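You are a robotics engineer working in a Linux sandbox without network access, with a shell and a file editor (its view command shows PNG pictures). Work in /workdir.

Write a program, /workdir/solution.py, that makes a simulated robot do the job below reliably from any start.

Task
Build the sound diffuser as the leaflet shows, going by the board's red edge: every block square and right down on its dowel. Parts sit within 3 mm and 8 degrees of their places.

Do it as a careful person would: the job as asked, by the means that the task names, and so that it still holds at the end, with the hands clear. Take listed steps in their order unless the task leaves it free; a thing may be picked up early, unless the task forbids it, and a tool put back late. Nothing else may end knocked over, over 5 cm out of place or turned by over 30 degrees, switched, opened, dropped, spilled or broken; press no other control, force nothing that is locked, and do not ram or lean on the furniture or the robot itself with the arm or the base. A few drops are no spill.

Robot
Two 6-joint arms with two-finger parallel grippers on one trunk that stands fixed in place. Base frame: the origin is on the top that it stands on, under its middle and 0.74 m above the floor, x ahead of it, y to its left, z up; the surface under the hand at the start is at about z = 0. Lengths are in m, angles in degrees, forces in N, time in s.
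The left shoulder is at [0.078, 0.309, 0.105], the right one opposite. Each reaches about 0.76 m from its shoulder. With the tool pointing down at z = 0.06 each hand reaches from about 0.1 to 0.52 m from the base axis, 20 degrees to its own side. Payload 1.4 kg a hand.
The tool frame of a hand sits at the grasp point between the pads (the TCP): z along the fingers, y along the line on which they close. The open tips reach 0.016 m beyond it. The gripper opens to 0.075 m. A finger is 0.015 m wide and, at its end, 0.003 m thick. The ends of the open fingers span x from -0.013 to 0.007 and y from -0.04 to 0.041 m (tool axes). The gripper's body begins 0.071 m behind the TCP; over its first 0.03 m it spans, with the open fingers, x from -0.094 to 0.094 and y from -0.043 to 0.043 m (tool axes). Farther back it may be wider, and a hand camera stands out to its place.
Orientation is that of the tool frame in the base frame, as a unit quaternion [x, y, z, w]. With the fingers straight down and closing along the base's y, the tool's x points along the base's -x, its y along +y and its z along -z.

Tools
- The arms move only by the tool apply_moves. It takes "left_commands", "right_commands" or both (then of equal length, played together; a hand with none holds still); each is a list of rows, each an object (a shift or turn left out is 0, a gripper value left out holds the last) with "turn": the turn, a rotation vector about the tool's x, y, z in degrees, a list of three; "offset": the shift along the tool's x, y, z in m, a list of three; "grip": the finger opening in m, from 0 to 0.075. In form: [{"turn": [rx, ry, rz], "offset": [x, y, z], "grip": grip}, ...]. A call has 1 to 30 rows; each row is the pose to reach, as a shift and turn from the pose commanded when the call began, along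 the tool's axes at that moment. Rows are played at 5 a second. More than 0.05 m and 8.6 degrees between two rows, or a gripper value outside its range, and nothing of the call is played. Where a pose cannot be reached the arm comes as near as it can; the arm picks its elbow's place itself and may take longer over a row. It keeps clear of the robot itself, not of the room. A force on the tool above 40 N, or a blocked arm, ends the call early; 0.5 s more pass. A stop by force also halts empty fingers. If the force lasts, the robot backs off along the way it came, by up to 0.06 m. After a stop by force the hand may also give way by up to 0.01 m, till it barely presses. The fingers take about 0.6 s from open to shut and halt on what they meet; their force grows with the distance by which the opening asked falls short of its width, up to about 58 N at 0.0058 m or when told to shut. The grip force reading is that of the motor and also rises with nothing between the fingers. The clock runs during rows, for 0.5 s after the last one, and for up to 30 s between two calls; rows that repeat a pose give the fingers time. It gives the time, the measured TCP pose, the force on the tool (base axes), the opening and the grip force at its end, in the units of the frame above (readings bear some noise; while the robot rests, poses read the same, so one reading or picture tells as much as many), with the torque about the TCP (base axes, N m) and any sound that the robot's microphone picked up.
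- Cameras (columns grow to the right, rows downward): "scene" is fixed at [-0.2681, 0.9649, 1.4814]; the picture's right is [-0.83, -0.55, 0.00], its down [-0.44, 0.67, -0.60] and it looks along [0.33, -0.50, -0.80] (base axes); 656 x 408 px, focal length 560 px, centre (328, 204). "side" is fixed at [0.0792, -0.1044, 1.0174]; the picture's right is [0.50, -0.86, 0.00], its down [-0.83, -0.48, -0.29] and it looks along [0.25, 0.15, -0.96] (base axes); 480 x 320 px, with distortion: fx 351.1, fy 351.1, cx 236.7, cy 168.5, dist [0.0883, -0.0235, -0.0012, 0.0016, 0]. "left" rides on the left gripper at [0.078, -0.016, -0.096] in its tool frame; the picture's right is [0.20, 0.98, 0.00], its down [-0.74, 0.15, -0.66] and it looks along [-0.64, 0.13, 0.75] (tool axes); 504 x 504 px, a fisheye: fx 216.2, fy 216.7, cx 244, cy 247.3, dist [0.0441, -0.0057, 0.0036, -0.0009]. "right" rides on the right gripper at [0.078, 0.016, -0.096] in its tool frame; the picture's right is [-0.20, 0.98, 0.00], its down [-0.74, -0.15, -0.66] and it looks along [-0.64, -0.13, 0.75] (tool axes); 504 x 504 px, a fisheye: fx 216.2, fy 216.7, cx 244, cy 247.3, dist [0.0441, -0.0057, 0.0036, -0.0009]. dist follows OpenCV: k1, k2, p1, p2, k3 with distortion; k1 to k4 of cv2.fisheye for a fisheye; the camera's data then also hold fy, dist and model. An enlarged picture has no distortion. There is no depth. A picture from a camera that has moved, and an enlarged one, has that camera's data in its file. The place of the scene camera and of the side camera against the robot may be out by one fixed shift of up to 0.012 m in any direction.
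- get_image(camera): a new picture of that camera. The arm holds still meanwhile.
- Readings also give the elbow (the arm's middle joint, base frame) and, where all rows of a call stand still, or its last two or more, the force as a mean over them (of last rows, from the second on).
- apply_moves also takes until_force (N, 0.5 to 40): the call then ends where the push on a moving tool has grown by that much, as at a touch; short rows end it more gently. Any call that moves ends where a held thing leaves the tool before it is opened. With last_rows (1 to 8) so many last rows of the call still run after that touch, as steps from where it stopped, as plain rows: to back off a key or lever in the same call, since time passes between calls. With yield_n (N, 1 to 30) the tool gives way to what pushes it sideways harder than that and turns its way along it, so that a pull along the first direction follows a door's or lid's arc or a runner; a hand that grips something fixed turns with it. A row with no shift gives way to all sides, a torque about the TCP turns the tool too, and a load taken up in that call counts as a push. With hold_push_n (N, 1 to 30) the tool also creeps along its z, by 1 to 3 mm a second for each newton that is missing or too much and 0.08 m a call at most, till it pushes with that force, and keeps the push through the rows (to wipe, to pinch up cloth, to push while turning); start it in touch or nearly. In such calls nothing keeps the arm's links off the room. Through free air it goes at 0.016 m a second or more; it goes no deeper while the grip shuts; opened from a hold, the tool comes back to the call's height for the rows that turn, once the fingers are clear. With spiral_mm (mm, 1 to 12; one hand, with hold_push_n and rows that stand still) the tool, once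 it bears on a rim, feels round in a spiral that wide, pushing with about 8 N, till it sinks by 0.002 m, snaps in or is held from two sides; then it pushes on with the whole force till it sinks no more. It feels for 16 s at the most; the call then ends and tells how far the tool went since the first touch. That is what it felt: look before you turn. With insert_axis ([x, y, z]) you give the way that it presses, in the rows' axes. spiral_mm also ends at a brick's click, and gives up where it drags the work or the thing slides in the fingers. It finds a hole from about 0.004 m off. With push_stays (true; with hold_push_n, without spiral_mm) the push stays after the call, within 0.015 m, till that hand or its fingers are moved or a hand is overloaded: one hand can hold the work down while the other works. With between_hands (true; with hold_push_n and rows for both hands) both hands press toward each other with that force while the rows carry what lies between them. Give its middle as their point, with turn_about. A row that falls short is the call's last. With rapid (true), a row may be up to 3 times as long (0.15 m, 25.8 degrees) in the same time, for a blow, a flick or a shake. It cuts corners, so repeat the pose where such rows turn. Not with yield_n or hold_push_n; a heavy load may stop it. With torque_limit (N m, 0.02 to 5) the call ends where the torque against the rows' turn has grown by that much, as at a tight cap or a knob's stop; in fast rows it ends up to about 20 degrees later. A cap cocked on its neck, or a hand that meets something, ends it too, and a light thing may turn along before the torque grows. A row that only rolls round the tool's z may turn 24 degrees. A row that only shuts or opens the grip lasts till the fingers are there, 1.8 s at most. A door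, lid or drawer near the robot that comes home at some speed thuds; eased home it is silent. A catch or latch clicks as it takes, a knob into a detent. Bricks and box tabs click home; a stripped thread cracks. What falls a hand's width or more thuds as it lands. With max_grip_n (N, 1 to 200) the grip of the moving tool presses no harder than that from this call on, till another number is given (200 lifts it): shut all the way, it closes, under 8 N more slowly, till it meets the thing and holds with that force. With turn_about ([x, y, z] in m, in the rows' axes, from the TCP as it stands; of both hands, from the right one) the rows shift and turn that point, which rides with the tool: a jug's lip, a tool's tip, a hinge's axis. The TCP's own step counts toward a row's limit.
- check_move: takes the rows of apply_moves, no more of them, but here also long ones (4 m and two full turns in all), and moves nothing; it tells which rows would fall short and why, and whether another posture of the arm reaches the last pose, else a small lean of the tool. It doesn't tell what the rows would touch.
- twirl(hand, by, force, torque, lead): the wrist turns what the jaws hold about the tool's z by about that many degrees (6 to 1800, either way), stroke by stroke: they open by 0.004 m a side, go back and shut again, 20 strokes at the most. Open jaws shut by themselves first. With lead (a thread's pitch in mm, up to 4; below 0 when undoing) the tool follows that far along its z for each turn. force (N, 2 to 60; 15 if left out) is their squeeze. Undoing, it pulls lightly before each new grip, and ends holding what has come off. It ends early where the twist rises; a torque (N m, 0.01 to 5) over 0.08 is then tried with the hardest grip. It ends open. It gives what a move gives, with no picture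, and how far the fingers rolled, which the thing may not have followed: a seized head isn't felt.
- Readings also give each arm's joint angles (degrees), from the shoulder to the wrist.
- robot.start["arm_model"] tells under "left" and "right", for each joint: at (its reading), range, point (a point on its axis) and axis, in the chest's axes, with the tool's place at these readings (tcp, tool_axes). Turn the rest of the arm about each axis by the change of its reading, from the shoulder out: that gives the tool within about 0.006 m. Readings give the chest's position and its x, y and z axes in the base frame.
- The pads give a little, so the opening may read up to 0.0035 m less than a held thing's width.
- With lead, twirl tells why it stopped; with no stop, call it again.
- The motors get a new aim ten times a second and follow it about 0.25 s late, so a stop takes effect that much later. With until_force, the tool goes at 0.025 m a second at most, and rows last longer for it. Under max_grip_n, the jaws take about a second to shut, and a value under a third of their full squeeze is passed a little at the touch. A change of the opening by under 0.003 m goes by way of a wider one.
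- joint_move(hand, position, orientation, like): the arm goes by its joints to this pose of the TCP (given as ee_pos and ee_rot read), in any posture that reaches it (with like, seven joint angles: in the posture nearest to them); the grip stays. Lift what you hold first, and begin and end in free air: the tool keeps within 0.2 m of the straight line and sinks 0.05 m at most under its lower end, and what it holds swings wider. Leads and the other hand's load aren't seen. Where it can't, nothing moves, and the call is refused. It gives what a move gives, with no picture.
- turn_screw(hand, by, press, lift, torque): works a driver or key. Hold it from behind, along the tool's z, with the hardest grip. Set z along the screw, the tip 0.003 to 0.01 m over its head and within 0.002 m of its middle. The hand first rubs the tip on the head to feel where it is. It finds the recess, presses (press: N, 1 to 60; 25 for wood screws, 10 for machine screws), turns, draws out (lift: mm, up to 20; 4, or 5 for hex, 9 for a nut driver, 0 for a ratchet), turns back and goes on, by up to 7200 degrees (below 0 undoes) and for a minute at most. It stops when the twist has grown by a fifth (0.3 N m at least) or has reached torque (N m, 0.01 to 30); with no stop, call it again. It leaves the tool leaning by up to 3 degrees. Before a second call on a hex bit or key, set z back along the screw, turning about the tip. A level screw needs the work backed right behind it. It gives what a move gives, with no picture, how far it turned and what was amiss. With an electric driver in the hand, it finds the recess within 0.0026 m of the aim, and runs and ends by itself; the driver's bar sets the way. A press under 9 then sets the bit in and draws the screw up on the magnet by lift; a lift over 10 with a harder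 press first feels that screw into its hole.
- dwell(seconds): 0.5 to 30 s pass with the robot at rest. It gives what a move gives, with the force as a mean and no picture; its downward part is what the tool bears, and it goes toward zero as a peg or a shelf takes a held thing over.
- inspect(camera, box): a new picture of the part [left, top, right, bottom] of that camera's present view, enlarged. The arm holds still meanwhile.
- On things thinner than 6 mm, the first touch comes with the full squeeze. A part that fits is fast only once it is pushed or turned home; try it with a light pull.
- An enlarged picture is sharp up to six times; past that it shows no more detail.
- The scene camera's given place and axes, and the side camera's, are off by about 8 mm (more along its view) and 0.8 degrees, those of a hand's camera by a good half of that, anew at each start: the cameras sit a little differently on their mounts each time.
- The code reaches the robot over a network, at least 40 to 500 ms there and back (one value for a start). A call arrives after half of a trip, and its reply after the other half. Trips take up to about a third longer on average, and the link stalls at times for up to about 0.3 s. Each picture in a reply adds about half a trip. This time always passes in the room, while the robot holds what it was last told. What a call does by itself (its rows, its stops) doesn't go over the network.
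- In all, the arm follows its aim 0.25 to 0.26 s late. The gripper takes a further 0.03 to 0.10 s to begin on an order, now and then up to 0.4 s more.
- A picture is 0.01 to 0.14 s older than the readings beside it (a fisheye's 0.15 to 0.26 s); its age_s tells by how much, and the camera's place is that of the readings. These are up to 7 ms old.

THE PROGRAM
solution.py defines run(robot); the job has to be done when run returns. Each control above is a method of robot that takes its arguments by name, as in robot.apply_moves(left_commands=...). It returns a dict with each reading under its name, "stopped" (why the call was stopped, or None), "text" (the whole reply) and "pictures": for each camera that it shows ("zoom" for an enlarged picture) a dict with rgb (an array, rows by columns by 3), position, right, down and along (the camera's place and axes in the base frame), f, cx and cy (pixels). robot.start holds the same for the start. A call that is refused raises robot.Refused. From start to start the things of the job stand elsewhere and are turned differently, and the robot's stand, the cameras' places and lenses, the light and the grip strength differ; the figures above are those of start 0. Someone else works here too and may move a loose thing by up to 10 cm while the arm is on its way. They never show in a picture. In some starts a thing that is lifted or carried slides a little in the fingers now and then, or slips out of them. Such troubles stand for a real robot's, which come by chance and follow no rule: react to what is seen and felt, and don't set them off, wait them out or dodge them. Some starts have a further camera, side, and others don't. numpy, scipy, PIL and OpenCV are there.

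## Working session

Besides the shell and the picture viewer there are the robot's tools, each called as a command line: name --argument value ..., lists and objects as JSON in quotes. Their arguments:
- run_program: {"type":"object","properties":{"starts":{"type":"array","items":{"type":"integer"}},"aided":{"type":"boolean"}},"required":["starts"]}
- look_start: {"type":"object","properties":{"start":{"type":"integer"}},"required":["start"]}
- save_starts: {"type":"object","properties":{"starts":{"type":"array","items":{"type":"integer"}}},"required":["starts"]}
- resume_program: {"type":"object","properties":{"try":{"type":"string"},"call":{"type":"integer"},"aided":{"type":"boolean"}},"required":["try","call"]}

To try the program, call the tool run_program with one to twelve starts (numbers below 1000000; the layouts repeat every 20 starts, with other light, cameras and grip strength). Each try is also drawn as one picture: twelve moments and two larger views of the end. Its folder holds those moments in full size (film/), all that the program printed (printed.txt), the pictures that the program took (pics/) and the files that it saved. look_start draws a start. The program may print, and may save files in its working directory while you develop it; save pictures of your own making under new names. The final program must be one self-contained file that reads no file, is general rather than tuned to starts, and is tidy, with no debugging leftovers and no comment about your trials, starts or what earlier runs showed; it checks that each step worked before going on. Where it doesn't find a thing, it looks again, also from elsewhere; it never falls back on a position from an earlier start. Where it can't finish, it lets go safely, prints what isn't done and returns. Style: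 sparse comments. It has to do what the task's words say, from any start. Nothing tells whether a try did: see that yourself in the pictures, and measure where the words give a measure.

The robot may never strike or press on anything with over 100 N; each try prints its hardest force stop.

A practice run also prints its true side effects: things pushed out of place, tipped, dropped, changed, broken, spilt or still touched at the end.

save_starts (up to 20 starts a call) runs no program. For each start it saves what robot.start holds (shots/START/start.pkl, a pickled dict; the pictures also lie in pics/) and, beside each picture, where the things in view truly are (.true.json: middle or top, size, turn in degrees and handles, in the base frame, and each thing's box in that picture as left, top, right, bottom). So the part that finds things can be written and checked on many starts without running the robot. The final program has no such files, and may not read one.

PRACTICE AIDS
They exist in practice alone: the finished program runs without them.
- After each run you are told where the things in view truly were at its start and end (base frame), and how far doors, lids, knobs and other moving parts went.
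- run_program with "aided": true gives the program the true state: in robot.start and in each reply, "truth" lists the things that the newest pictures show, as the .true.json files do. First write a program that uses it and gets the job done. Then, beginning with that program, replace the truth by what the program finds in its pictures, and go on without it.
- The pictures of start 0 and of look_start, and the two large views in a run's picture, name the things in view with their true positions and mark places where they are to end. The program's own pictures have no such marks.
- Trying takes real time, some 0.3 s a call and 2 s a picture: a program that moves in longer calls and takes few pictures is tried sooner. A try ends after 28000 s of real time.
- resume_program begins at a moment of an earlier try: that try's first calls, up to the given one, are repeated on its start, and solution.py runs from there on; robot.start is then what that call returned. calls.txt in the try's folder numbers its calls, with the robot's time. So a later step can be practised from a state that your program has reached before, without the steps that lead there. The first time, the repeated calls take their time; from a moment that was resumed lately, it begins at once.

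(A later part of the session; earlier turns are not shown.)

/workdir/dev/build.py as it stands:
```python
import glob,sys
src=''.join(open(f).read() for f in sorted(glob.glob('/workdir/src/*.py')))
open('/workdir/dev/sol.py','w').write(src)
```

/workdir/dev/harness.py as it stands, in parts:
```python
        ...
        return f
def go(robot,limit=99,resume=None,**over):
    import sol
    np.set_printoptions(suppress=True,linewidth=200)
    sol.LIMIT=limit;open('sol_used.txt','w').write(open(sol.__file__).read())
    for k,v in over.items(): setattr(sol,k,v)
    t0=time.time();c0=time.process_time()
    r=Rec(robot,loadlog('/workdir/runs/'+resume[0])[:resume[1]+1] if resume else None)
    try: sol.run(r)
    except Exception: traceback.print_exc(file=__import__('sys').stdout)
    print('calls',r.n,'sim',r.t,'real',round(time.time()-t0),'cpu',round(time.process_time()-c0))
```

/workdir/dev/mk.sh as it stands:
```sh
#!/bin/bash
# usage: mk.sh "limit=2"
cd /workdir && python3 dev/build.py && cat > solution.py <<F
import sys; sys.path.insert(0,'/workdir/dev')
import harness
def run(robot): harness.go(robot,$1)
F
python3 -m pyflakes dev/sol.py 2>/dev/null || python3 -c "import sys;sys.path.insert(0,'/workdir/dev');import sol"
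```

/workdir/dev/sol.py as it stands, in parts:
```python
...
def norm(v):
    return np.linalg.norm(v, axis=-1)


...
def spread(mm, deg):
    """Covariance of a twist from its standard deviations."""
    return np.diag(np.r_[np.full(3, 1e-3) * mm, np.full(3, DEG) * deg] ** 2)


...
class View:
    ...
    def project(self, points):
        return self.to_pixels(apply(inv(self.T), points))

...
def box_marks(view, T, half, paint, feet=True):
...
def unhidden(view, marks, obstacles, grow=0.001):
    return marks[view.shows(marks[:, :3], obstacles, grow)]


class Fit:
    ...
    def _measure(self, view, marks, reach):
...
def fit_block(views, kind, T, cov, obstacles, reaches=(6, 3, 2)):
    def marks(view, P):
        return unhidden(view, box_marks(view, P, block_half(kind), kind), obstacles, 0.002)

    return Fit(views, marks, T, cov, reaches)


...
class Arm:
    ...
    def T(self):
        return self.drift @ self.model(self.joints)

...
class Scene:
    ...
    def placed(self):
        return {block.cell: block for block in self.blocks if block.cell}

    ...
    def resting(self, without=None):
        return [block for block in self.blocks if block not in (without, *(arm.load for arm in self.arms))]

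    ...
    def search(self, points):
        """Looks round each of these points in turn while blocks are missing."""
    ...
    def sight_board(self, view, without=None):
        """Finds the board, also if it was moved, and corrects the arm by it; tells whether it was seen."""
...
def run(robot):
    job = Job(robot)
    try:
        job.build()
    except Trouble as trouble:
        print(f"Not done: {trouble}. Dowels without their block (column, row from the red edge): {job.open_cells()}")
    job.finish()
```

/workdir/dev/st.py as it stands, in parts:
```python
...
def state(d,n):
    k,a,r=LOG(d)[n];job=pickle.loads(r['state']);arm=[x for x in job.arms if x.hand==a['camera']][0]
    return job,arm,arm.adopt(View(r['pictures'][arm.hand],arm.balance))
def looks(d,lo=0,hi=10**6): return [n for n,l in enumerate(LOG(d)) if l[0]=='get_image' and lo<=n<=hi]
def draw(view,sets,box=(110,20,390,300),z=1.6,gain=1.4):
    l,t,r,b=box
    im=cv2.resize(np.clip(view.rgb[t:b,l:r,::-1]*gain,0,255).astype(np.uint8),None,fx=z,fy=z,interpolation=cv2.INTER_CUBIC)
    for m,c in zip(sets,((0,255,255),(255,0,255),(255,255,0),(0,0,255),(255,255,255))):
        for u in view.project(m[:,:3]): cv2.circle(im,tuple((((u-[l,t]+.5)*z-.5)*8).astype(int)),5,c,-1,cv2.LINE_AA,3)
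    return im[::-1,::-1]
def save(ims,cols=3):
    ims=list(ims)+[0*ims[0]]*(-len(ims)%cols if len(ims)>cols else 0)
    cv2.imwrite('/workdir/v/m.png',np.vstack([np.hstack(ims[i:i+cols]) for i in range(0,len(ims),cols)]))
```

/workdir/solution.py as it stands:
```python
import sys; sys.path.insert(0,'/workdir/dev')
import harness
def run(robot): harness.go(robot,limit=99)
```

View /workdir/runs/013_start2/film.png

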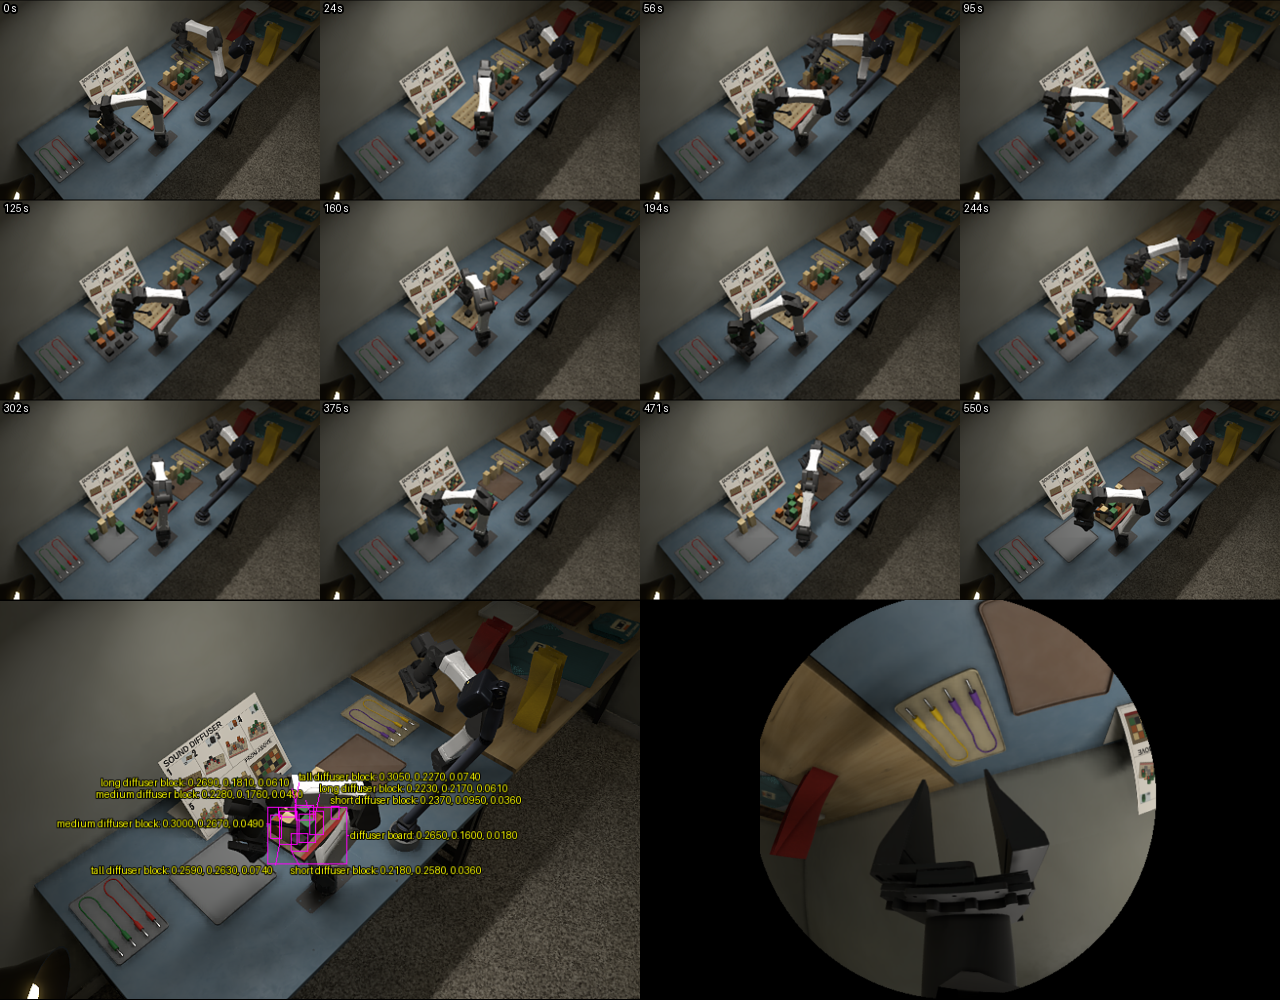

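```bash
cd /workdir && grep -v "^    \(rim\|hover\|dowel\|between\|gripped\)" runs/013_start2/printed.txt | cut -c1-90 | head -150
```

```text
  fingers right 0.97 [-3.5  0.2  6.5]
  fingers left 0.98 [ 1.8  3.4 -5.5]
  plan ['OWKGOW', 'WKGKWO', 'KGOWKG']
  calibration rrlllllllrrrrr 1.5
  calibration rrllllllllrrrrrr 1.7
  stock 17 [2] 5
  stock 18 [] 0
    hole vote -0.66
right short [ 0.245 -0.153  0.02 ] -1 20 (4, 0) 96 20 merit 0.93 friction 1.6 call 53
    block 0.47 0.91/64 [ 1.3  0.3 -1.7]
    board 1.00/136 [-0.5 -1.   0.3 -0.   0.1  0.1]
    load 0.74/51 [ 0.4 -0.4  1.1  0.   0.3  0. ]
    load again 0.76/49 [ 0.6 -0.4  0.6 -0.1  1.5  0.1]
    home     [-0.1  1.4 -0.8] [-0.4 -0.3 -0. ] [4.7 3.3 7.8]
    board 1.00/137 [ 0.3  0.7  0.8  0.1  0.  -0.1]
    placed 0.89/67 [ 0.6 -0.2 -0.9  0.  -0.3 -0.1]
left short [ 0.242 -0.077  0.02 ] -90 20 (1, 1) 6 20 merit 0.95 friction 1.3 call 67
    block 0.54 0.91/52 [ 0.1 -2.9 -0.9]
    board 0.95/216 [ 0.1  0.4 -0.  -0.1  0.1  0.1]
    load 0.97/53 [ 0.  -0.9  1.4  0.3  0.1  0. ]
    STOP left stopped in row 7 (left hand): the force on the tool changed by as much as wa
    touch    [ 0.5 -0.8 -0.5] [-0.3  0.3 -0.1] [-2.2  1.  -0.7]
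    home     [ 0.6  0.2 -1.5] [-0.3  0.2 -0.1] [-2.5  0.4 14.4]
    board 0.96/220 [ 0.7 -1.   0.9  0.  -0.  -0.2]
    placed 0.89/72 [ 0.4 -0.7 -0.5  0.2  0.   0.1]
left short [0.248 0.42  0.02 ] 3 20 (2, 2) 6 20 merit 0.94 friction 1.4 call 82
    block 0.40 0.88/71 [ 0.1  0.5 -0.4]
    board 0.94/225 [-0.4  0.7 -0.   0.   0.1  0.4]
    load 1.00/56 [ 0.4  0.  -0.7 -0.   0.3  0. ]
    board 0.93/226 [ 1.2 -0.8  0.4 -0.  -0.  -0.2]
    load 0.86/55 [-0.1 -0.   0.  -0.   0.2  0. ]
    home     [ 1.2  0.2 -1.5] [-0.  -0.4  0.2] [0.5 0.9 9.7]
    board 0.96/226 [-0.9 -0.3  0.8 -0.   0.   0. ]
    placed 0.88/75 [ 1.   0.2 -0.9 -0.  -0.   0.2]
left short [0.245 0.494 0.02 ] 85 20 (3, 1) 6 20 merit 0.92 friction 1.3 call 100
    block 0.57 0.94/70 [-0.2  0.9 -1. ]
    board 0.95/319 [ 0.5  0.7  0.   0.1  0.1 -0.1]
    load 1.00/54 [-0.1 -0.2  0.8 -0.3 -0.1  0.1]
    board 0.93/323 [ 0.2 -0.1 -0.1 -0.   0.  -0. ]
    load 0.94/54 [ 0.2 -0.4  0.3 -0.2  0.1 -0. ]
    STOP left stopped in row 7 (left hand): the force on the tool changed by as much as wa
    touch    [ 0.4 -0.3 -0. ] [-0.1  0.2 -0.2] [-1.1  2.4 -0.4]
    home     [ 0.8  0.4 -0.5] [ 0.4 -0.2 -0. ] [ 0.9 -1.9 11.8]
    board 0.95/337 [-0.3  0.4  0.9 -0.  -0.   0.1]
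    placed 0.88/74 [-0.2  0.  -0.2  0.3  0.   0.3]
left short [0.249 0.566 0.02 ] 89 20 (0, 0) -84 20 merit 0.88 friction 1.3 call 116
    block 0.53 0.88/70 [-1.1  0.8 -0.4]
    board 0.93/182 [-0.4 -1.1 -0.3  0.   0.  -0.3]
    load 0.86/55 [-0.1 -0.7  0.8 -0.1 -0.   0.1]
    board 0.92/171 [-0.3  0.5 -0.3  0.1  0.1  0.1]
    load 0.90/55 [ 0.1 -0.5  0.1 -0.  -0.   0. ]
    STOP left stopped in row 7 (left hand): the force on the tool changed by as much as wa
    touch    [ 0.  -2.6 -0. ] [ 0.1 -0.2 -0.3] [ 0.8  0.4 -1.1]
    home     [-0.3 -1.5 -0.9] [ 0.2  0.1 -0.1] [ 1.2 -0.4 16.1]
    board 0.90/201 [-0.1 -0.4  0.5  0.1 -0.1  0.1]
    placed 0.89/58 [-0.2  0.7 -0.   0.1 -0.   0.3]
right medium [ 0.246 -0.226  0.031] 1 20 (5, 1) 96 20 merit 0.93 friction 1.5 call 134
    block 0.62 0.99/71 [-1.5 -0.3  0.9]
    board 0.98/152 [ 0.3  0.5  0.6  0.   0.1 -0. ]
    load 0.95/60 [ 0.8 -0.4  0.7  0.   0.5  0. ]
    board 0.91/157 [ 0.4  1.1 -0.2 -0.1 -0.1 -0.1]
    load 1.00/59 [-0.6  0.2  0.4 -0.   0.2 -0.1]
    home     [ 0.3  0.8 -0.5] [-0.4 -0.2  0. ] [1.8 1.9 9.8]
    board 0.90/205 [ 0.7  0.8  0.3 -0.   0.1 -0. ]
    placed 0.95/74 [ 0.7 -0.1 -0.3  0.1 -0.5  0.4]
right medium [ 0.318 -0.076  0.032] -3 25 (2, 0) 96 25 merit 0.88 friction 1.5 call 151
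    block 0.65 0.97/70 [ 2.5 -1.3 -0.9]
    board 0.95/324 [-1.1 -1.   0.2  0.   0.1  0.1]
    load 0.95/61 [-1.  -0.3  0.5 -0.1  0.5 -0.1]
    board 0.93/342 [-0.5  0.   0.4  0.   0.1  0. ]
    load 0.97/61 [-0.1 -0.2  0.   0.1  0.3 -0. ]
    home     [-0.4  0.8 -0.6] [-0.1 -0.4  0.3] [2.2 6.5 5.9]
    board 0.94/352 [ 0.1 -0.3  0.2 -0.  -0.1 -0. ]
    placed 0.95/75 [ 0.4 -0.3  0.8  0.1  0.1  0.3]
left medium [0.322 0.493 0.031] -3 20 (0, 2) 6 20 merit 0.93 friction 1.3 call 169
    block 0.54 0.96/76 [-1.  -0.7  0.9]
    board 0.94/315 [-0.1 -1.  -0.1 -0.1  0.1 -0.1]
    load 1.00/66 [ 0.4 -0.1  0.3 -0.1  0.3  0.1]
    board 0.95/342 [-0.2  0.5  0.1 -0.1 -0.1  0.1]
    load 0.98/66 [ 0.1  0.1 -0.1 -0.1  0.2  0.1]
    home     [ 0.7 -0.6 -0.6] [-0.2  0.2  0.3] [1.3 0.4 9. ]
    board 0.95/308 [ 0.5 -0.9  0.5  0.   0.1 -0.2]
    placed 1.00/81 [ 0.8 -0.1 -0.4  0.  -0.6  0.6]
left medium [0.319 0.565 0.032] 89 20 (4, 2) 6 20 merit 0.92 friction 1.3 call 185
    block 0.67 1.00/75 [-1.  -0.1  0.5]
    board 0.94/392 [ 0.4  0.3  0.4 -0.   0.1  0.1]
    load 0.99/65 [-0.1 -0.4 -0.1 -0.1 -0.   0. ]
    board 0.94/419 [ 0.2  0.1  0.  -0.   0.1  0.1]
    load 0.98/54 [-0.  -0.2  0.2 -0.  -0.  -0. ]
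    STOP left stopped in row 7 (left hand): the force on the tool changed by as much as wa
    touch    [ 0.7 -0.5  0.3] [ 0.5 -0.1  0.1] [-1.2  0.5  0.1]
    home     [ 0.8 -0.2 -0.6] [ 0.3 -0.1  0. ] [-1.2  0.4  7.6]
    board 0.91/407 [ 0.5 -0.2  1.2  0.  -0.1 -0.1]
    placed 0.96/59 [ 0.2  0.3 -0.5  0.5 -0.   0. ]
right long [ 0.318 -0.224  0.045] 0 20 (5, 0) 96 20 merit 0.94 friction 1.6 call 203
    block 0.50 0.95/73 [ 0.2  0.8 -1.1]
    board 0.95/182 [-1.3  0.   0.1  0.1  0.1  0.1]
    load 0.89/63 [ 0.6 -0.3  1.7 -0.1  0.5 -0. ]
    board 0.96/197 [ 0.5  1.7  0.   0.   0.1 -0.2]
    load 0.87/64 [-0.6 -0.   0.3  0.   0.3 -0.1]
    home     [-0.   0.5  0.2] [ 0.1 -0.4  0.3] [1.8 1.8 8.4]
    board 0.95/252 [ 0.4  0.1  0.3 -0.   0.1  0. ]
    placed 1.00/79 [ 0.3 -0.6  0.4  0.2 -0.4 -0.2]
right long [ 0.32  -0.151  0.044] -2 38 (1, 0) 96 38 merit 0.79 friction 1.5 call 222
    block 0.62 0.90/80 [ 2.2 -1.2 -0.5]
    board 0.96/296 [-3.  -0.9  0.6 -0.1  0.4  0.2]
    load 0.92/75 [-1.1  0.1  0.8  0.4  0.3  0.1]
    board 0.94/388 [ 0.4  0.4 -0.1  0.2  0.2  0. ]
    load 0.98/42 [ 0.4 -0.1 -0.   0.1 -0.   0. ]
    home     [ 0.2  0.8 -0.5] [-0.1 -0.4  0.2] [1.5 3.8 4.1]
    board 0.97/321 [ 0.1 -0.7 -0.3 -0.2 -0.3 -0.2]
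    placed 1.00/50 [ 0.  -0.  -0.2 -0.  -0.2  0.6]
left long [0.317 0.418 0.045] 0 20 (3, 2) 6 20 merit 0.93 friction 1.3 call 239
    block 0.55 0.94/65 [ 1.5 -0.3 -1.8]
    board 0.92/425 [ 2.2  0.2  0.2  0.1 -0.  -0.1]
    load 0.93/71 [-0.4  0.3  1.2  0.3  0.4  0.1]
    board 0.95/492 [-0.  -0.2 -0.2 -0.2  0.2  0.1]
    load 0.98/56 [-0.2  0.   0.1  0.1  0.2  0. ]
    STOP left stopped in row 7 (left hand): the force on the tool changed by as much as wa
    touch    [ 0.8  0.2 -0. ] [-0.4 -0.6 -0.1] [-3.   2.8 -0.4]
    home     [ 0.1 -0.6 -0.8] [-0.  -0.2  0. ] [-2.   2.   8.7]
    board 0.92/479 [-0.2 -0.3  0.5 -0.1  0.   0. ]
    placed 0.92/67 [ 0.6  0.3  0.7 -0.1 -0.1  0.2]
left long [0.392 0.563 0.046] -3 25 (2, 1) 6 25 merit 0.85 friction 1.2 call 257
    block 0.51 0.93/80 [-0.4  0.6 -0.9]
    hole vote -0.17
    board 0.95/497 [-0.9  1.1 -0.1  0.1  0.1  0.2]
    load 0.95/74 [ 1.   0.   1.1 -0.   0.3  0. ]
    board 0.93/555 [ 0.3 -0.   0.5  0.1  0.  -0. ]
    load 0.99/44 [-0.5 -0.3  0.2 -0.1  0.2  0.1]
    STOP left stopped in row 7 (left hand): the force on the tool changed by as much as wa
    touch    [ 0.4 -1.3 -0.5] [-0.4 -0.   0.1] [-1.8  1.8  1.6]
    home     [ 1.1 -0.6 -1.1] [-0.3 -0.1  0.1] [-1.9 -0.4 12.9]
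    board 0.95/533 [ 1.1 -0.9  0.1 -0.   0.  -0.3]
    placed 1.00/55 [ 0.2  0.5 -0.3 -0.1 -0.2  0.8]
right tall [ 0.391 -0.224  0.058] 4 38 (3, 0) 96 38 merit 0.80 friction 1.9 call 273
    block 0.58 0.98/83 [ 0.9  1.8 -0.7]
    board 0.92/316 [-2.4  0.7  0.4  0.1  0.2  0.2]
    load 0.96/79 [ 0.2 -0.4  1.3 -0.4  0.3  0. ]
    board 0.88/385 [ 0.3  1.1  0.2 -0.   0.1 -0.1]
    load 0.98/58 [ 0.2 -0.1  0.  -0.   0.1 -0. ]
    home     [ 0.5  2.4 -0.5] [-0.1 -0.9  0.3] [1.  1.1 7.7]
    board 0.88/370 [ 0.4 -0.7  0.7 -0.1 -0.1  0. ]
    placed 1.00/67 [-0.  -0.   0.3  0.  -0.3  0.5]
right tall [ 0.389 -0.15   0.058] -1 38 (5, 2) 96 38 merit 0.77 friction 1.7 call 291
    block 0.54 0.94/84 [ 3.2 -1.1 -1.5]
    board 0.92/267 [ 0.1 -0.6  1.4 -0.   0.3 -0.1]
    load 0.99/80 [-1.1 -0.1  0.7  0.   0.1  0.1]
    board 0.91/274 [ 0.1  1.5  0.1 -0.   0.1 -0.2]
    load 0.98/80 [-0.1  0.   0.  -0.1  0.   0. ]
```

```bash
cd /workdir && ls runs/013_start2 runs/013_start2/film && du -sh runs && df -h . | tail -1 && python3 - <<'E'
p='dev/harness.py';s=open(p).read()
s=s.replace('''    try: sol.run(r)
    except Exception: traceback.print_exc(file=__import__('sys').stdout)
''','''    import contextlib,sys,re
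    if hook: __import__('hooks').install(hook,r)
    with open('dbg.txt','w',buffering=1) as f, contextlib.redirect_stdout(f):
        try: sol.run(r)
        except Exception: traceback.print_exc(file=sys.stdout);print('CRASH')
        except Stop as e: print('CRASH stop',e)
    L=open('dbg.txt').read().split('\\n')
    print('\\n'.join([l[:130] for l in L if re.search('TROUBLE|CRASH|Not done|not clear|absent|board again|HOOK',l)][:25]))
    print('placed',len(r.job.placed()))
''').replace('def go(robot,limit=99,resume=None,','def go(robot,limit=99,resume=None,hook=None,')
open(p,'w').write(s)
E
cat dev/replay.py; dev/mk.sh "limit=99"
```

```text
runs/013_start2:
calls.txt
film
film.png
log.pkl
pics
printed.txt
sol_used.txt
solution.py

runs/013_start2/film:
00_0s.png
01_24s.png
02_56s.png
03_95s.png
04_125s.png
05_160s.png
06_194s.png
07_244s.png
08_302s.png
09_375s.png
10_471s.png
11_550s.png
3.3G	runs
/dev/vda        252G  4.8G   77G   6% /
import sys,os; sys.path.insert(0,'/workdir/dev')
import harness
d=sys.argv[1];os.chdir('/tmp')
try: harness.go(None,resume=(d,10**6))
except harness.Stop as e: print(e)
```

run_program --starts '[24,25,38]' --aided true

```text
start 24: the program ran to its end; ended at 572 s after 293 calls; force stops 0; side effects: none; picture: runs/014_start24/film.png
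truly, at the start (base frame, m): diffuser board middle [0.236, 0.143, 0.018], turned -87.0 degrees; short diffuser block middle [0.191, 0.53, 0.019], turned -10.0 degrees; short diffuser block middle [0.184, -0.071, 0.019], turned -91.0 degrees; short diffuser block middle [0.184, 0.445, 0.019], turned -94.0 degrees; short diffuser block middle [0.187, -0.147, 0.019], turned -92.0 degrees; short diffuser block middle [0.188, 0.372, 0.019], turned -87.0 degrees; medium diffuser block middle [0.186, -0.219, 0.032], turned -90.0 degrees; medium diffuser block middle [0.257, 0.517, 0.032], turned -90.0 degrees; medium diffuser block middle [0.261, -0.071, 0.032], turned -93.0 degrees; medium diffuser block middle [0.26, 0.444, 0.032], turned -92.0 degrees; long diffuser block middle [0.26, -0.147, 0.044], turned -94.0 degrees; long diffuser block middle [0.257, 0.371, 0.044], turned -90.0 degrees; long diffuser block middle [0.257, -0.209, 0.044], turned 38.0 degrees; long diffuser block middle [0.331, 0.517, 0.044], turned -93.0 degrees; tall diffuser block middle [0.332, -0.073, 0.057], turned -88.0 degrees; tall diffuser block middle [0.331, 0.446, 0.057], turned -88.0 degrees
truly, at the end (base frame, m): diffuser board middle [0.236, 0.143, 0.018], turned -87.0 degrees; short diffuser block middle [0.282, 0.166, 0.036], turned -88.0 degrees; short diffuser block middle [0.243, 0.123, 0.036], turned 3.0 degrees; short diffuser block middle [0.239, 0.205, 0.036], turned -178.0 degrees; short diffuser block middle [0.204, 0.08, 0.036], turned 2.0 degrees; short diffuser block middle [0.196, 0.244, 0.036], turned 92.0 degrees; medium diffuser block middle [0.2, 0.162, 0.049], turned 2.0 degrees; medium diffuser block middle [0.246, 0.041, 0.049], turned 93.0 degrees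; medium diffuser block middle [0.44, -0.28, 0.019], turned 172.0 degrees; medium diffuser block middle [0.278, 0.247, 0.049], turned -88.0 degrees; long diffuser block middle [0.261, -0.147, 0.044], turned -94.0 degrees; long diffuser block middle [0.257, 0.371, 0.044], turned -90.0 degrees; long diffuser block middle [0.257, -0.209, 0.044], turned 38.0 degrees; long diffuser block middle [0.331, 0.517, 0.044], turned -93.0 degrees; tall diffuser block middle [0.332, -0.073, 0.057], turned -88.0 degrees; tall diffuser block middle [0.331, 0.446, 0.057], turned -88.0 degrees
  absent medium [ 0.269 -0.071  0.032] [0.26]
  TROUBLE a block beside it has been moved call 64
  TROUBLE a block is the other way round call 171
  TROUBLE no medium block can be found call 225
  TROUBLE no medium block can be found call 236
  TROUBLE no medium block can be found call 247
  TROUBLE no medium block can be found call 258
  TROUBLE no medium block can be found call 269
  TROUBLE no medium block can be found call 280
  TROUBLE no medium block can be found call 291
Not done: no medium block can be found. Dowels without their block (column, row from the red edge): [(0, 1), (1, 0), (1, 2), (2, 1
placed 8
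calls 293 sim 571.6 real 937 cpu 47

start 25: the program ran to its end; ended at 347 s after 174 calls; force stops 0; side effects: none; picture: runs/014_start25/film.png
truly, at the start (base frame, m): diffuser board middle [0.333, 0.176, 0.018], turned -74.0 degrees; short diffuser block middle [0.285, 0.567, 0.019], turned -90.0 degrees; short diffuser block middle [0.288, -0.053, 0.019], turned -1.0 degrees; short diffuser block middle [0.282, 0.495, 0.019], turned -93.0 degrees; short diffuser block middle [0.288, -0.14, 0.019], turned -89.0 degrees; short diffuser block middle [0.286, 0.422, 0.019], turned -87.0 degrees; medium diffuser block middle [0.291, -0.212, 0.032], turned -87.0 degrees; medium diffuser block middle [0.355, 0.568, 0.032], turned -89.0 degrees; medium diffuser block middle [0.358, -0.06, 0.032], turned -90.0 degrees; medium diffuser block middle [0.359, 0.495, 0.032], turned -92.0 degrees; long diffuser block middle [0.362, -0.135, 0.044], turned -91.0 degrees; long diffuser block middle [0.356, 0.422, 0.044], turned -90.0 degrees; long diffuser block middle [0.363, -0.206, 0.044], turned -88.0 degrees; long diffuser block middle [0.429, 0.567, 0.044], turned -93.0 degrees; tall diffuser block middle [0.429, -0.057, 0.057], turned -84.0 degrees; tall diffuser block middle [0.429, 0.497, 0.057], turned -87.0 degrees
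truly, at the end (base frame, m): diffuser board middle [0.333, 0.176, 0.018], turned -74.0 degrees; short diffuser block middle [0.285, 0.567, 0.019], turned -90.0 degrees; short diffuser block middle [0.271, 0.265, 0.036], turned 106.0 degrees; short diffuser block middle [0.282, 0.495, 0.019], turned -93.0 degrees; short diffuser block middle [0.316, 0.108, 0.036], turned -75.0 degrees; short diffuser block middle [0.286, 0.422, 0.019], turned -87.0 degrees; medium diffuser block middle [0.291, -0.212, 0.032], turned -87.0 degrees; medium diffuser block middle [0.355, 0.568, 0.032], turned -89.0 degrees; medium diffuser block middle [0.358, -0.06, 0.032], turned -90.0 degrees; medium diffuser block middle [0.359, 0.495, 0.032], turned -92.0 degrees; long diffuser block middle [0.362, -0.135, 0.044], turned -91.0 degrees; long diffuser block middle [0.356, 0.422, 0.044], turned -90.0 degrees; long diffuser block middle [0.363, -0.206, 0.044], turned -88.0 degrees; long diffuser block middle [0.429, 0.567, 0.044], turned -93.0 degrees; tall diffuser block middle [0.429, -0.057, 0.057], turned -84.0 degrees; tall diffuser block middle [0.429, 0.497, 0.057], turned -87.0 degrees
  TROUBLE a block does not sit right call 82
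  TROUBLE a block is not where it was call 97
  TROUBLE a block is not where it was call 112
  TROUBLE a block is not where it was call 127
  TROUBLE a block is not where it was call 142
  TROUBLE a block is not where it was call 157
  TROUBLE a block is not where it was call 172
Not done: a block is not where it was. Dowels without their block (column, row from the red edge): [(0, 0), (0, 1), (0, 2), (1, 0)
placed 1
calls 174 sim 346.5 real 543 cpu 50

start 38: the program ran to its end; ended at 322 s after 160 calls; force stops 0; side effects: none; picture: runs/014_start38/film.png
truly, at the start (base frame, m): diffuser board middle [0.21, 0.196, 0.018], turned -90.0 degrees; short diffuser block middle [0.187, 0.567, 0.019], turned -90.0 degrees; short diffuser block middle [0.181, -0.046, 0.019], turned -89.0 degrees; short diffuser block middle [0.184, 0.495, 0.019], turned -94.0 degrees; short diffuser block middle [0.186, -0.122, 0.019], turned -90.0 degrees; short diffuser block middle [0.188, 0.422, 0.019], turned -87.0 degrees; medium diffuser block middle [0.188, -0.194, 0.032], turned -88.0 degrees; medium diffuser block middle [0.257, 0.567, 0.032], turned -90.0 degrees; medium diffuser block middle [0.257, -0.043, 0.032], turned -91.0 degrees; medium diffuser block middle [0.26, 0.494, 0.032], turned -92.0 degrees; long diffuser block middle [0.243, -0.112, 0.044], turned -101.0 degrees; long diffuser block middle [0.257, 0.421, 0.044], turned -90.0 degrees; long diffuser block middle [0.26, -0.19, 0.044], turned -89.0 degrees; long diffuser block middle [0.331, 0.567, 0.044], turned -93.0 degrees; tall diffuser block middle [0.328, -0.042, 0.057], turned -85.0 degrees; tall diffuser block middle [0.331, 0.496, 0.057], turned -88.0 degrees
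truly, at the end (base frame, m): diffuser board middle [0.21, 0.196, 0.018], turned -90.0 degrees; short diffuser block middle [0.187, 0.567, 0.019], turned -90.0 degrees; short diffuser block middle [0.181, -0.046, 0.019], turned -89.0 degrees; short diffuser block middle [0.216, 0.176, 0.036], turned -179.0 degrees; short diffuser block middle [0.175, 0.135, 0.036], turned 0.0 degrees; short diffuser block middle [0.257, 0.217, 0.036], turned -89.0 degrees; medium diffuser block middle [0.188, -0.194, 0.032], turned -88.0 degrees; medium diffuser block middle [0.257, 0.567, 0.032], turned -90.0 degrees; medium diffuser block middle [0.228, -0.033, 0.032], turned -91.0 degrees; medium diffuser block middle [0.26, 0.494, 0.032], turned -92.0 degrees; long diffuser block middle [0.243, -0.112, 0.044], turned -101.0 degrees; long diffuser block middle [0.257, 0.421, 0.044], turned -90.0 degrees; long diffuser block middle [0.26, -0.19, 0.044], turned -89.0 degrees; long diffuser block middle [0.331, 0.567, 0.044], turned -93.0 degrees; tall diffuser block middle [0.328, -0.042, 0.057], turned -85.0 degrees; tall diffuser block middle [0.331, 0.496, 0.057], turned -88.0 degrees
  absent medium [ 0.264 -0.04   0.032] [0.2]
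  TROUBLE a block beside it has been moved call 64
  TROUBLE a block is not where it was call 104
  TROUBLE a block is not where it was call 113
  TROUBLE a block is not where it was call 122
  TROUBLE a block is not where it was call 131
  TROUBLE a block is not where it was call 140
  TROUBLE a block is not where it was call 149
  TROUBLE a block is not where it was call 158
Not done: a block is not where it was. Dowels without their block (column, row from the red edge): [(0, 0), (0, 1), (0, 2), (1, 0)
placed 3
calls 160 sim 322.1 real 542 cpu 67
```

```bash
cd /workdir && for s in 25 38; do echo == $s; grep -v "^    \(rim\|hover\|dowel\|between\|STOP\|touch\)" runs/014_start$s/dbg.txt | cut -c1-110 | head -60; done
```

```text
== 25
  fingers right 0.98 [ 8.7 -1.5 -5.4]
  fingers left 0.98 [-0.9  0.8  0.1]
  plan ['OWKGOW', 'WKGKWO', 'KGOWKG']
  calibration rrllllllllrrrrrr 1.8
  calibration rrllllllllrrrrrr 1.8
  stock 17 [3] 1
  stock 18 [] 2
    hole vote -0.22
right short [ 0.288 -0.142  0.02 ] 0 20 (4, 0) 15 20 merit 0.92 friction 1.3 call 52
    block 0.51 0.95/71 [ 0.9 -0.8 -0.9]
    gripped 0.0373 [ 0.6  0.   0.6  0.5  0.1 -0.1]
    board 1.00/173 [ 1.1  1.7  1.4 -0.1 -0.  -0.2]
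    load 0.96/56 [ 0.  -0.5  1.  -0.1 -0.4  0.1]
    home     [ 0.7  0.5 -2. ] [ 0.1 -0.2 -0.3] [-0.2 -0.3  2.5]
    board 1.00/191 [-0.8 -0.9 -0.7 -0.2 -0.   0.1]
    placed 1.00/75 [ 0.7  0.  -0.9  0.  -0.4 -0.4]
left short [ 0.289 -0.056  0.02 ] -92 20 (0, 0) 15 20 merit 0.94 friction 1.5 call 67
    block 0.49 0.88/64 [ 0.8 -2.8 -0.9]
    gripped 0.0373 [-0.4 -0.4  1.6  0.2 -0.1  0.1]
    board 0.90/187 [ 0.2 -0.1 -0.4  0.1  0.1  0.2]
    load 0.94/53 [ 0.5 -0.1  0.9  0.2  0.  -0. ]
    home     [ 0.9  0.3 -0.5] [-0.4  0.1 -0.1] [ 0.3  0.9 15.9]
    board 0.89/215 [-0.1 -0.3  0.3  0.  -0.  -0. ]
    placed 0.58/69 [-0.1  0.  -0.7 -0.2  0.  -0.1]
  TROUBLE a block does not sit right call 82
    board 0.97/235 [ 0.9 -0.8  0.2  0.  -0.1 -0.3]
  stock 17 [0] 0
  fallen short 0.6 (0.74, 154, array([0.277, 0.262, 0.037]), array([-0.03,  0.01,  1.  ]))
    hole vote -0.41
    board 0.97/235 [-0.5  0.7  0.   0.1 -0.1  0.3]
    board 0.97/235 [-0.4 -0.5  0.2  0.1 -0.  -0.1]
    placed 0.66/47 [ 0.5 -0.1 -0.6 -0.  -0.  -1. ]
left short [0.277 0.262 0.037] 15 22 (0, 0) 15 20 merit 0.94 friction 1.4 call 95
    block 0.52 0.64/68 [ 1.5  0.8 -1.2]
  TROUBLE a block is not where it was call 97
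    board 0.97/235 [ 1.  -0.2  0.2  0.  -0.1 -0.2]
  stock 17 [0] 0
  fallen short 0.59 (0.74, 149, array([0.277, 0.262, 0.037]), array([-0.03, -0.01,  1.  ]))
    hole vote -0.71
    board 0.97/235 [-0.6  0.7 -0.1  0.1 -0.1  0.2]
    board 0.98/235 [-0.7 -0.5  0.2  0.1 -0.  -0.1]
    placed 0.72/47 [ 0.4 -0.2 -0.4  0.  -0.  -1.1]
left short [0.277 0.262 0.037] 14 22 (0, 0) 15 20 merit 0.94 friction 1.5 call 110
    block 0.52 0.55/66 [ 1.8  1.1 -1.6]
  TROUBLE a block is not where it was call 112
    board 0.96/235 [ 1.  -0.4 -0.1  0.  -0.1 -0.1]
  stock 17 [0] 0
  fallen short 0.6 (0.73, 149, array([0.277, 0.262, 0.036]), array([-0.03, -0.01,  1.  ]))
    hole vote -0.57
    board 0.97/235 [ 0.1  0.7  0.1  0.1 -0.1  0.1]
    board 0.97/235 [-1.2 -0.6 -0.   0.1  0.1  0. ]
    placed 0.66/46 [ 0.4 -0.2 -0.4 -0.  -0.  -0.7]
left short [0.277 0.262 0.036] 14 22 (0, 0) 15 20 merit 0.94 friction 1.4 call 125
    block 0.53 0.63/65 [ 2.4  1.  -1.6]
  TROUBLE a block is not where it was call 127
    board 0.96/235 [ 1.2 -0.1 -0.1  0.  -0.1 -0.2]
  stock 17 [0] 1
  fallen short 0.58 (0.73, 156, array([0.277, 0.262, 0.036]), array([ 0.04,  0.  , -1.  ]))
    hole vote -0.48
    board 0.97/235 [-0.7  1.1  0.   0.1 -0.1  0.3]
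== 38
  fingers right 0.98 [ 4.8 -3.8 -1.5]
  fingers left 0.98 [-4.6 -0.1 -0.9]
  plan ['OWKGOW', 'WKGKWO', 'KGOWKG']
  calibration rlllllllrrrrrr 3.0
  calibration rrllllllllrrrrrr 3.1
  stock 18 [] 4
right short [ 0.195 -0.12   0.019] 1 20 (4, 0) 91 20 merit 0.91 friction 1.3 call 46
    block 0.49 0.98/70 [ 1.4  0.  -0.3]
    gripped 0.0374 [ 0.9  0.6 -0.1 -0.2  0.1  0.1]
    board 1.00/134 [-1.   0.1  0.8  0.   0.1  0. ]
    load 0.73/47 [ 0.1 -0.2  1.6  0.1  0.1 -0.1]
    load again 0.74/47 [-0.1 -0.1  1.7  0.1  0.5 -0. ]
    home     [ 0.7 -0.2 -0.9] [-0.1 -0.2 -0. ] [1.8 4.  7.6]
    board 0.99/138 [ 1.   1.5  0.5  0.  -0.  -0.2]
    placed 0.75/57 [ 0.4  0.2 -0.2  0.  -0.3 -0.3]
left short [ 0.188 -0.044  0.019] -88 20 (2, 2) 1 20 merit 0.96 friction 1.6 call 61
    block 0.66 0.97/64 [-0.5 -2.7  1.1]
  absent medium [ 0.264 -0.04   0.032] [0.2]
  TROUBLE a block beside it has been moved call 64
  stock 18 [] 0
    hole vote -0.3
left short [0.191 0.427 0.017] 4 20 (2, 2) 1 20 merit 0.93 friction 2.2 call 71
    block 0.42 0.79/68 [ 0.4 -1.5  1.8]
    gripped 0.0372 [ 0.  -0.   0.1  0.1 -0.1  0.2]
    board 0.95/183 [ 0.3 -1.5  0.5  0.2  0.1  0.1]
    load 0.91/52 [ 0.1  0.2  0.2 -0.1  0.3  0. ]
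    home     [ 0.3 -0.2 -1. ] [-0.2 -0.1  0. ] [-0.7  1.1 16.6]
    board 0.95/183 [ 0.3 -0.1  1.9  0.   0.   0. ]
    placed 0.77/72 [ 0.5 -0.2 -0.3 -0.   0.2  0.2]
left short [0.185 0.501 0.017] 87 20 (3, 1) 1 20 merit 0.93 friction 2.0 call 85
    block 0.50 0.97/68 [ 0.9 -1.3  2.6]
    gripped 0.0372 [-0.2  0.3 -0.4  0.1 -0.2 -0. ]
    board 0.98/282 [-0.4  0.3  0.4  0.2  0.1  0.2]
    load 0.95/51 [-0.1  0.5  0.1 -0.1  0.1 -0. ]
    board 0.96/283 [ 0.5  0.1 -0.6  0.1 -0.  -0. ]
    load 0.99/50 [ 0.  -0.1  0.  -0.1 -0.1  0. ]
    home     [-0.2  0.7 -0.8] [-0.  -0.   0.1] [-1.   1.  17.7]
    board 0.96/297 [-0.6 -1.1  1.5 -0.1  0.1 -0.1]
    placed 0.86/69 [ 0.1  0.1 -0.1  0.3  0.   0.5]
left short [0.187 0.573 0.017] 180 -19 (0, 0) 1 -19 merit 0.49 friction 1.9 call 101
    block 0.47 0.67/57 [ 0.2 -3.7  2.8]
  TROUBLE a block is not where it was call 104
  stock 18 [] 3
    hole vote -0.55
left short [0.187 0.57  0.021] -179 -24 (0, 0) 1 -24 merit 0.49 friction 1.6 call 111
    block 0.31 0.64/59 [ 0.2 -0.  -1.8]
  TROUBLE a block is not where it was call 113
  stock 18 [] 2
    hole vote -0.54
left short [0.187 0.57  0.022] -179 -24 (0, 0) 1 -24 merit 0.49 friction 1.3 call 120
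    block 0.32 0.66/59 [-0.1  0.2 -1.9]
  TROUBLE a block is not where it was call 122
  stock 18 [] 1
    hole vote -0.64
left short [0.187 0.57  0.021] -179 -24 (0, 0) 1 -24 merit 0.49 friction 1.3 call 129
    block 0.31 0.64/59 [-0.1  0.2 -1.8]
  TROUBLE a block is not where it was call 131
  stock 18 [] 2
    hole vote -0.57
left short [0.187 0.57  0.021] -180 -24 (0, 0) 1 -24 merit 0.49 friction 1.6 call 138
```

```bash
cd /workdir/dev && cat > f1.py <<'E'
from st import *
ims=[]
for d,lo,hi in (('014_start25',80,82),('014_start25',96,97),('014_start38',102,104),('014_start38',112,113)):
    n=looks(d,lo,hi)[-1];job,arm,view=state(d,n)
    b=min([b for b in job.blocks if b.kind==0],key=lambda b:norm((b.middle-arm.T[:3,3])[:2]))
    if b.cell: job.sight_board(view,b)
    f=fit_block([view],0,b.T,spread(2,(.4,.4,4)),job.resting(b))
    print(d,n,f.support,f.count,view.rgb[tuple(view.project(b.middle).astype(int)[::-1])])
    u=view.project(b.middle).astype(int);box=(u[0]-55,u[1]-55,u[0]+55,u[1]+55)
    m=unhidden(view,box_marks(view,f.T,b.half,0),job.resting(b),.002)
    J,o,w=f._measure(view,m,2);good=(w*(abs(o)<1)).max(1)>.25
    ims+=[draw(view,[],box,3,2),draw(view,[m[good],m[~good]],box,3,2)]
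    view.rgb=np.dstack([view.paint[0]*120]*3);ims.append(draw(view,[],box,3,2))
save(ims,3)
E
python3 f1.py
```

```text
    board 0.89/215 [-0.1 -0.3  0.3  0.  -0.  -0. ]
014_start25 82 0.57924145 69 [16. 10.  9.]
014_start25 97 0.64913535 68 [15. 10.  6.]
014_start38 104 0.66561306 57 [87. 79. 72.]
014_start38 113 0.646936 59 [100.  90.  83.]
```

View /workdir/v/m.png

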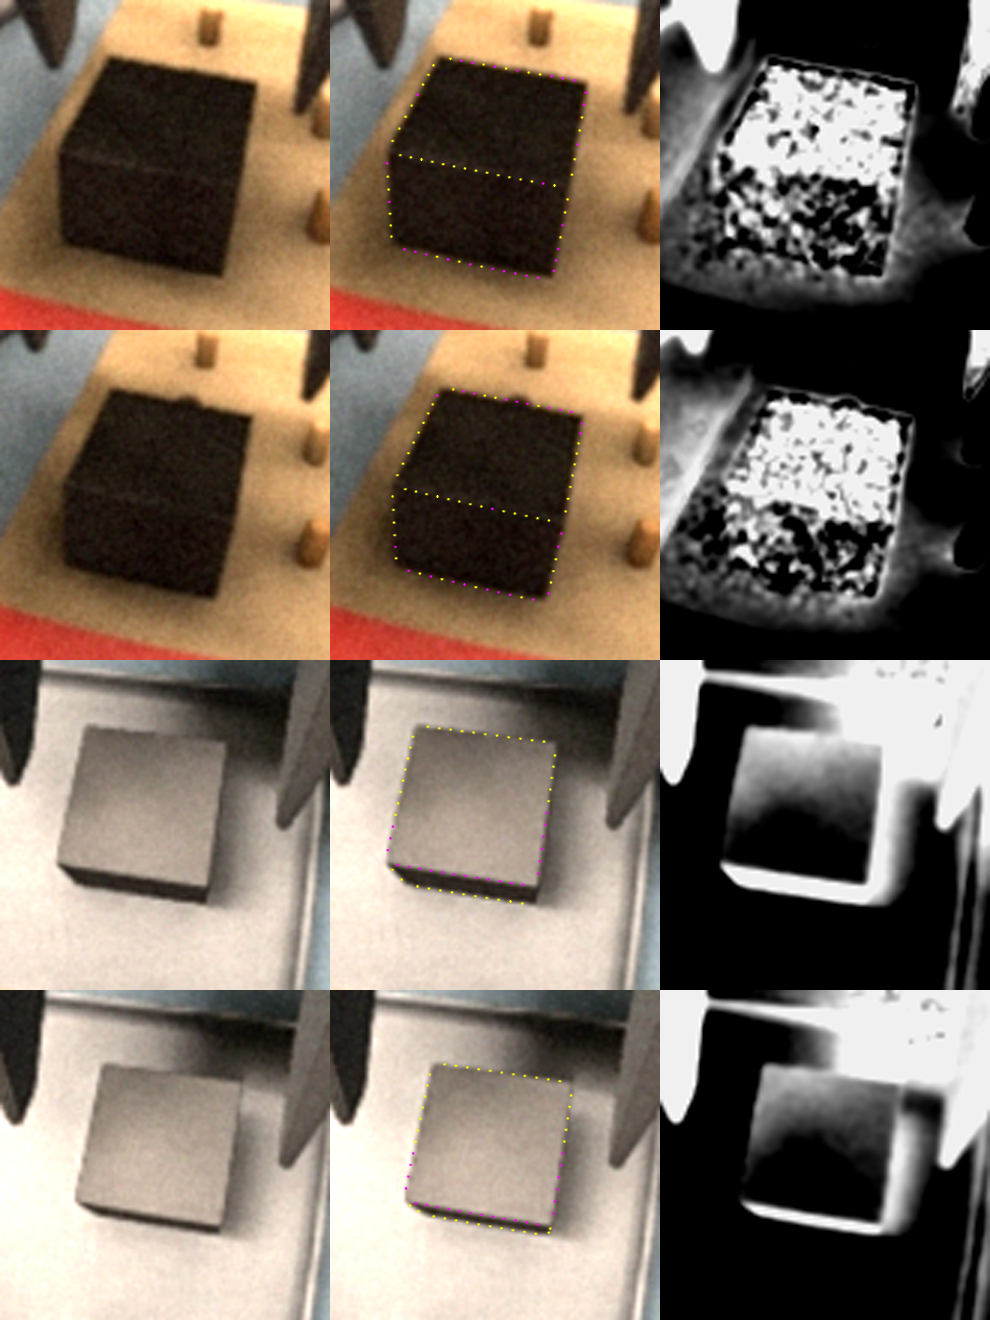

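```bash
cd /workdir && grep -v "^    \(rim\|hover\|dowel\|between\|STOP\|touch\|board\|home\|load 0.9\|load 1\)" runs/014_start24/dbg.txt | cut -c1-130 | head -90
```

```text
  fingers right 0.98 [ 1.7 -1.9 -6.2]
  fingers left 0.98 [-1.8  1.9 -0.9]
  plan ['OWKGOW', 'WKGKWO', 'KGOWKG']
  calibration rrlllllllrrrrrr 1.7
  calibration rrllllllllrrrrrr 1.7
  stock 18 [] 4
right short [ 0.196 -0.147  0.019] -2 20 (4, 0) 93 20 merit 0.91 friction 1.1 call 46
    block 0.57 0.98/70 [ 0.9  0.5 -0.3]
    gripped 0.0371 [ 0.   0.1 -1.  -0.1  0.1  0. ]
    load 0.88/55 [-0.7 -0.3  0.7 -0.   0.3  0. ]
    placed 0.87/75 [ 0.4 -0.  -0.5 -0.  -0.3 -0.2]
left short [ 0.194 -0.071  0.019] -91 20 (1, 1) 3 20 merit 0.95 friction 1.1 call 61
    block 0.58 0.97/65 [-1.1 -1.9  0.3]
  absent medium [ 0.269 -0.071  0.032] [0.26]
  TROUBLE a block beside it has been moved call 64
  stock 18 [] 0
    hole vote -0.49
left short [0.189 0.446 0.019] 87 20 (1, 1) 3 20 merit 0.93 friction 1.9 call 72
    block 0.52 0.94/68 [-0.4  0.1  0.8]
    gripped 0.0371 [-0.1  0.7  0.6 -0.4 -0.1 -0.2]
    placed 0.89/54 [-0.  -0.1  0.  -0.1 -0.   0.2]
left short [0.196 0.531 0.019] 81 20 (2, 2) 3 20 merit 0.94 friction 1.7 call 88
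    block 0.55 1.00/70 [ 0.6 -0.8  0.7]
    gripped 0.0371 [ 1.3 -0.6 -0.3 -0.   0.1 -0.1]
    placed 0.87/72 [ 0.1  0.2 -0.2 -0.  -0.3 -0.2]
right short [ 0.193 -0.073  0.019] -1 20 (3, 1) 93 20 merit 0.89 friction 1.2 call 106
    block 0.56 0.98/70 [ 1.4  3.1 -0.3]
    gripped 0.0371 [0.5 0.1 0.5 0.1 0.  0. ]
    load 0.81/55 [-0.1  0.1  0.   0.   0.2 -0. ]
    load again 0.81/55 [-0.2  0.2 -0.   0.   0.5  0. ]
    placed 0.95/75 [ 0.4  0.  -0.5 -0.1 -0.3 -0.4]
left short [0.194 0.372 0.02 ] 94 -24 [0.19  0.44  0.017] 122 -24 merit 0.36 friction 1.4 call 122
    block 0.50 1.00/40 [-0.2 -2.4  2.3]
    gripped 0.0374 [ 0.5 -0.9 -0.3  0.1 -0.   0.3]
    load 0.78/49 [-0.1  1.1 -1.2 -0.1 -0.   0.1]
    load again 0.88/48 [-0.3  1.3 -2.7 -0.6 -0.1  0.2]
    down [ 1.7 -3.4  1.4] [-0.2  3.6 11. ]
left short [0.192 0.437 0.019] 122 14 (0, 0) -87 14 merit 0.81 friction 1.2 call 134
    block 0.54 0.95/62 [-0.   1.  -0.7]
    gripped 0.0374 [ 0.4  0.4  0.1 -0.2 -0.  -0.1]
    placed 0.96/54 [ 0.2  0.2 -0.2  0.1  0.  -0.1]
right medium [ 0.195 -0.22   0.032] 0 20 (2, 0) 93 20 merit 0.94 friction 1.3 call 151
    block 0.65 0.99/75 [-0.1  0.6  0. ]
    gripped 0.0371 [ 0.  -0.9  0.2  0.1 -0.2 -0.1]
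    placed 0.98/82 [ 0.4 -0.3  0.6  0.   0.2  0. ]
left medium [ 0.241 -0.063  0.031] -95 20 (0, 2) 3 20 merit 0.94 friction 1.3 call 168
    block 0.63 1.00/72 [-1.4 -1.6  2.2]
    hole vote 0.06
  TROUBLE a block is the other way round call 171
right medium [ 0.24  -0.065  0.033] -5 52 [ 0.45  -0.28   0.021] -97 -38 merit 0.58 friction 1.6 call 177
    block 0.51 1.00/98 [ 1.2  2.7 -2.2]
    hole vote 0.0
    gripped 0.0371 [-1.1 -0.4  0.8 -0.  -0.1  0.1]
    down [1.1 0.6 2.2] [-2.9 -1.2  8.7]
left medium [0.267 0.446 0.031] -3 20 (0, 2) 3 20 merit 0.93 friction 1.5 call 189
    block 0.56 0.99/77 [ 0.3 -1.5  1.3]
    gripped 0.0371 [ 1.  -0.1  0.2  0.1  0.   0.1]
    placed 1.00/77 [ 0.3 -0.2  0.1  0.1  0.2 -0.1]
left medium [0.263 0.52  0.03 ] 90 20 (5, 1) -87 20 merit 0.92 friction 1.4 call 208
    block 0.73 1.00/75 [-1.4 -1.   1.9]
    gripped 0.0371 [-0.8  0.1 -0.3 -0.1  0.  -0.3]
    placed 1.00/77 [ 0.2  0.3 -0.2  0.1 -0.   0.4]
  TROUBLE no medium block can be found call 225
    placed 0.98/61 [ 0.2 -0.2  0.3 -0.1  0.   0.1]
    placed 0.89/26 [ 0.   0.1 -0.1 -0.  -0.  -0.1]
    placed 0.85/46 [-0.1  0.   0.  -0.  -0.  -0.3]
    placed 0.95/42 [ 0.2  0.4 -0.  -0.   0.   0.5]
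    placed 0.84/36 [ 0.2  0.1 -0.1 -0.  -0.   0.1]
    placed 0.98/58 [-0.1  0.1 -0.3 -0.  -0.  -0.2]
    placed 0.98/63 [ 0.2 -0.1  0.1  0.  -0.1  0.1]
    placed 0.91/47 [ 0.1 -0.   0.2  0.  -0.   0.2]
  TROUBLE no medium block can be found call 236
    placed 1.00/61 [ 0.2 -0.4  0.3 -0.   0.   0.3]
    placed 0.91/26 [-0.1  0.1 -0.1 -0.  -0.   0.1]
    placed 0.84/46 [-0.2  0.   0.  -0.  -0.  -0.3]
    placed 0.98/43 [ 0.2  0.4  0.  -0.   0.1  0.8]
    placed 0.84/36 [ 0.3  0.3 -0.2 -0.  -0.   0.3]
    placed 0.97/58 [-0.1  0.  -0.3 -0.  -0.  -0.1]
    placed 0.98/63 [ 0.2  0.1  0.   0.  -0.1  0.4]
    placed 0.86/47 [-0.   0.   0.2  0.  -0.   0.6]
  TROUBLE no medium block can be found call 247
    placed 1.00/61 [ 0.2 -0.6  0.2 -0.   0.   0.3]
    placed 0.93/26 [-0.1  0.1 -0.1 -0.  -0.  -0.1]
    placed 0.83/46 [-0.2 -0.   0.  -0.  -0.  -0.2]
    placed 0.99/42 [ 0.2  0.4  0.1 -0.   0.   0.7]
    placed 0.86/37 [ 0.5  0.5 -0.1 -0.  -0.   0.5]
    placed 0.98/58 [-0.3 -0.1 -0.2 -0.  -0.   0. ]
    placed 0.97/63 [ 0.3  0.4  0.2  0.  -0.1  0.4]
    placed 0.86/47 [-0.2  0.2  0.1  0.  -0.   0.4]
  TROUBLE no medium block can be found call 258
```

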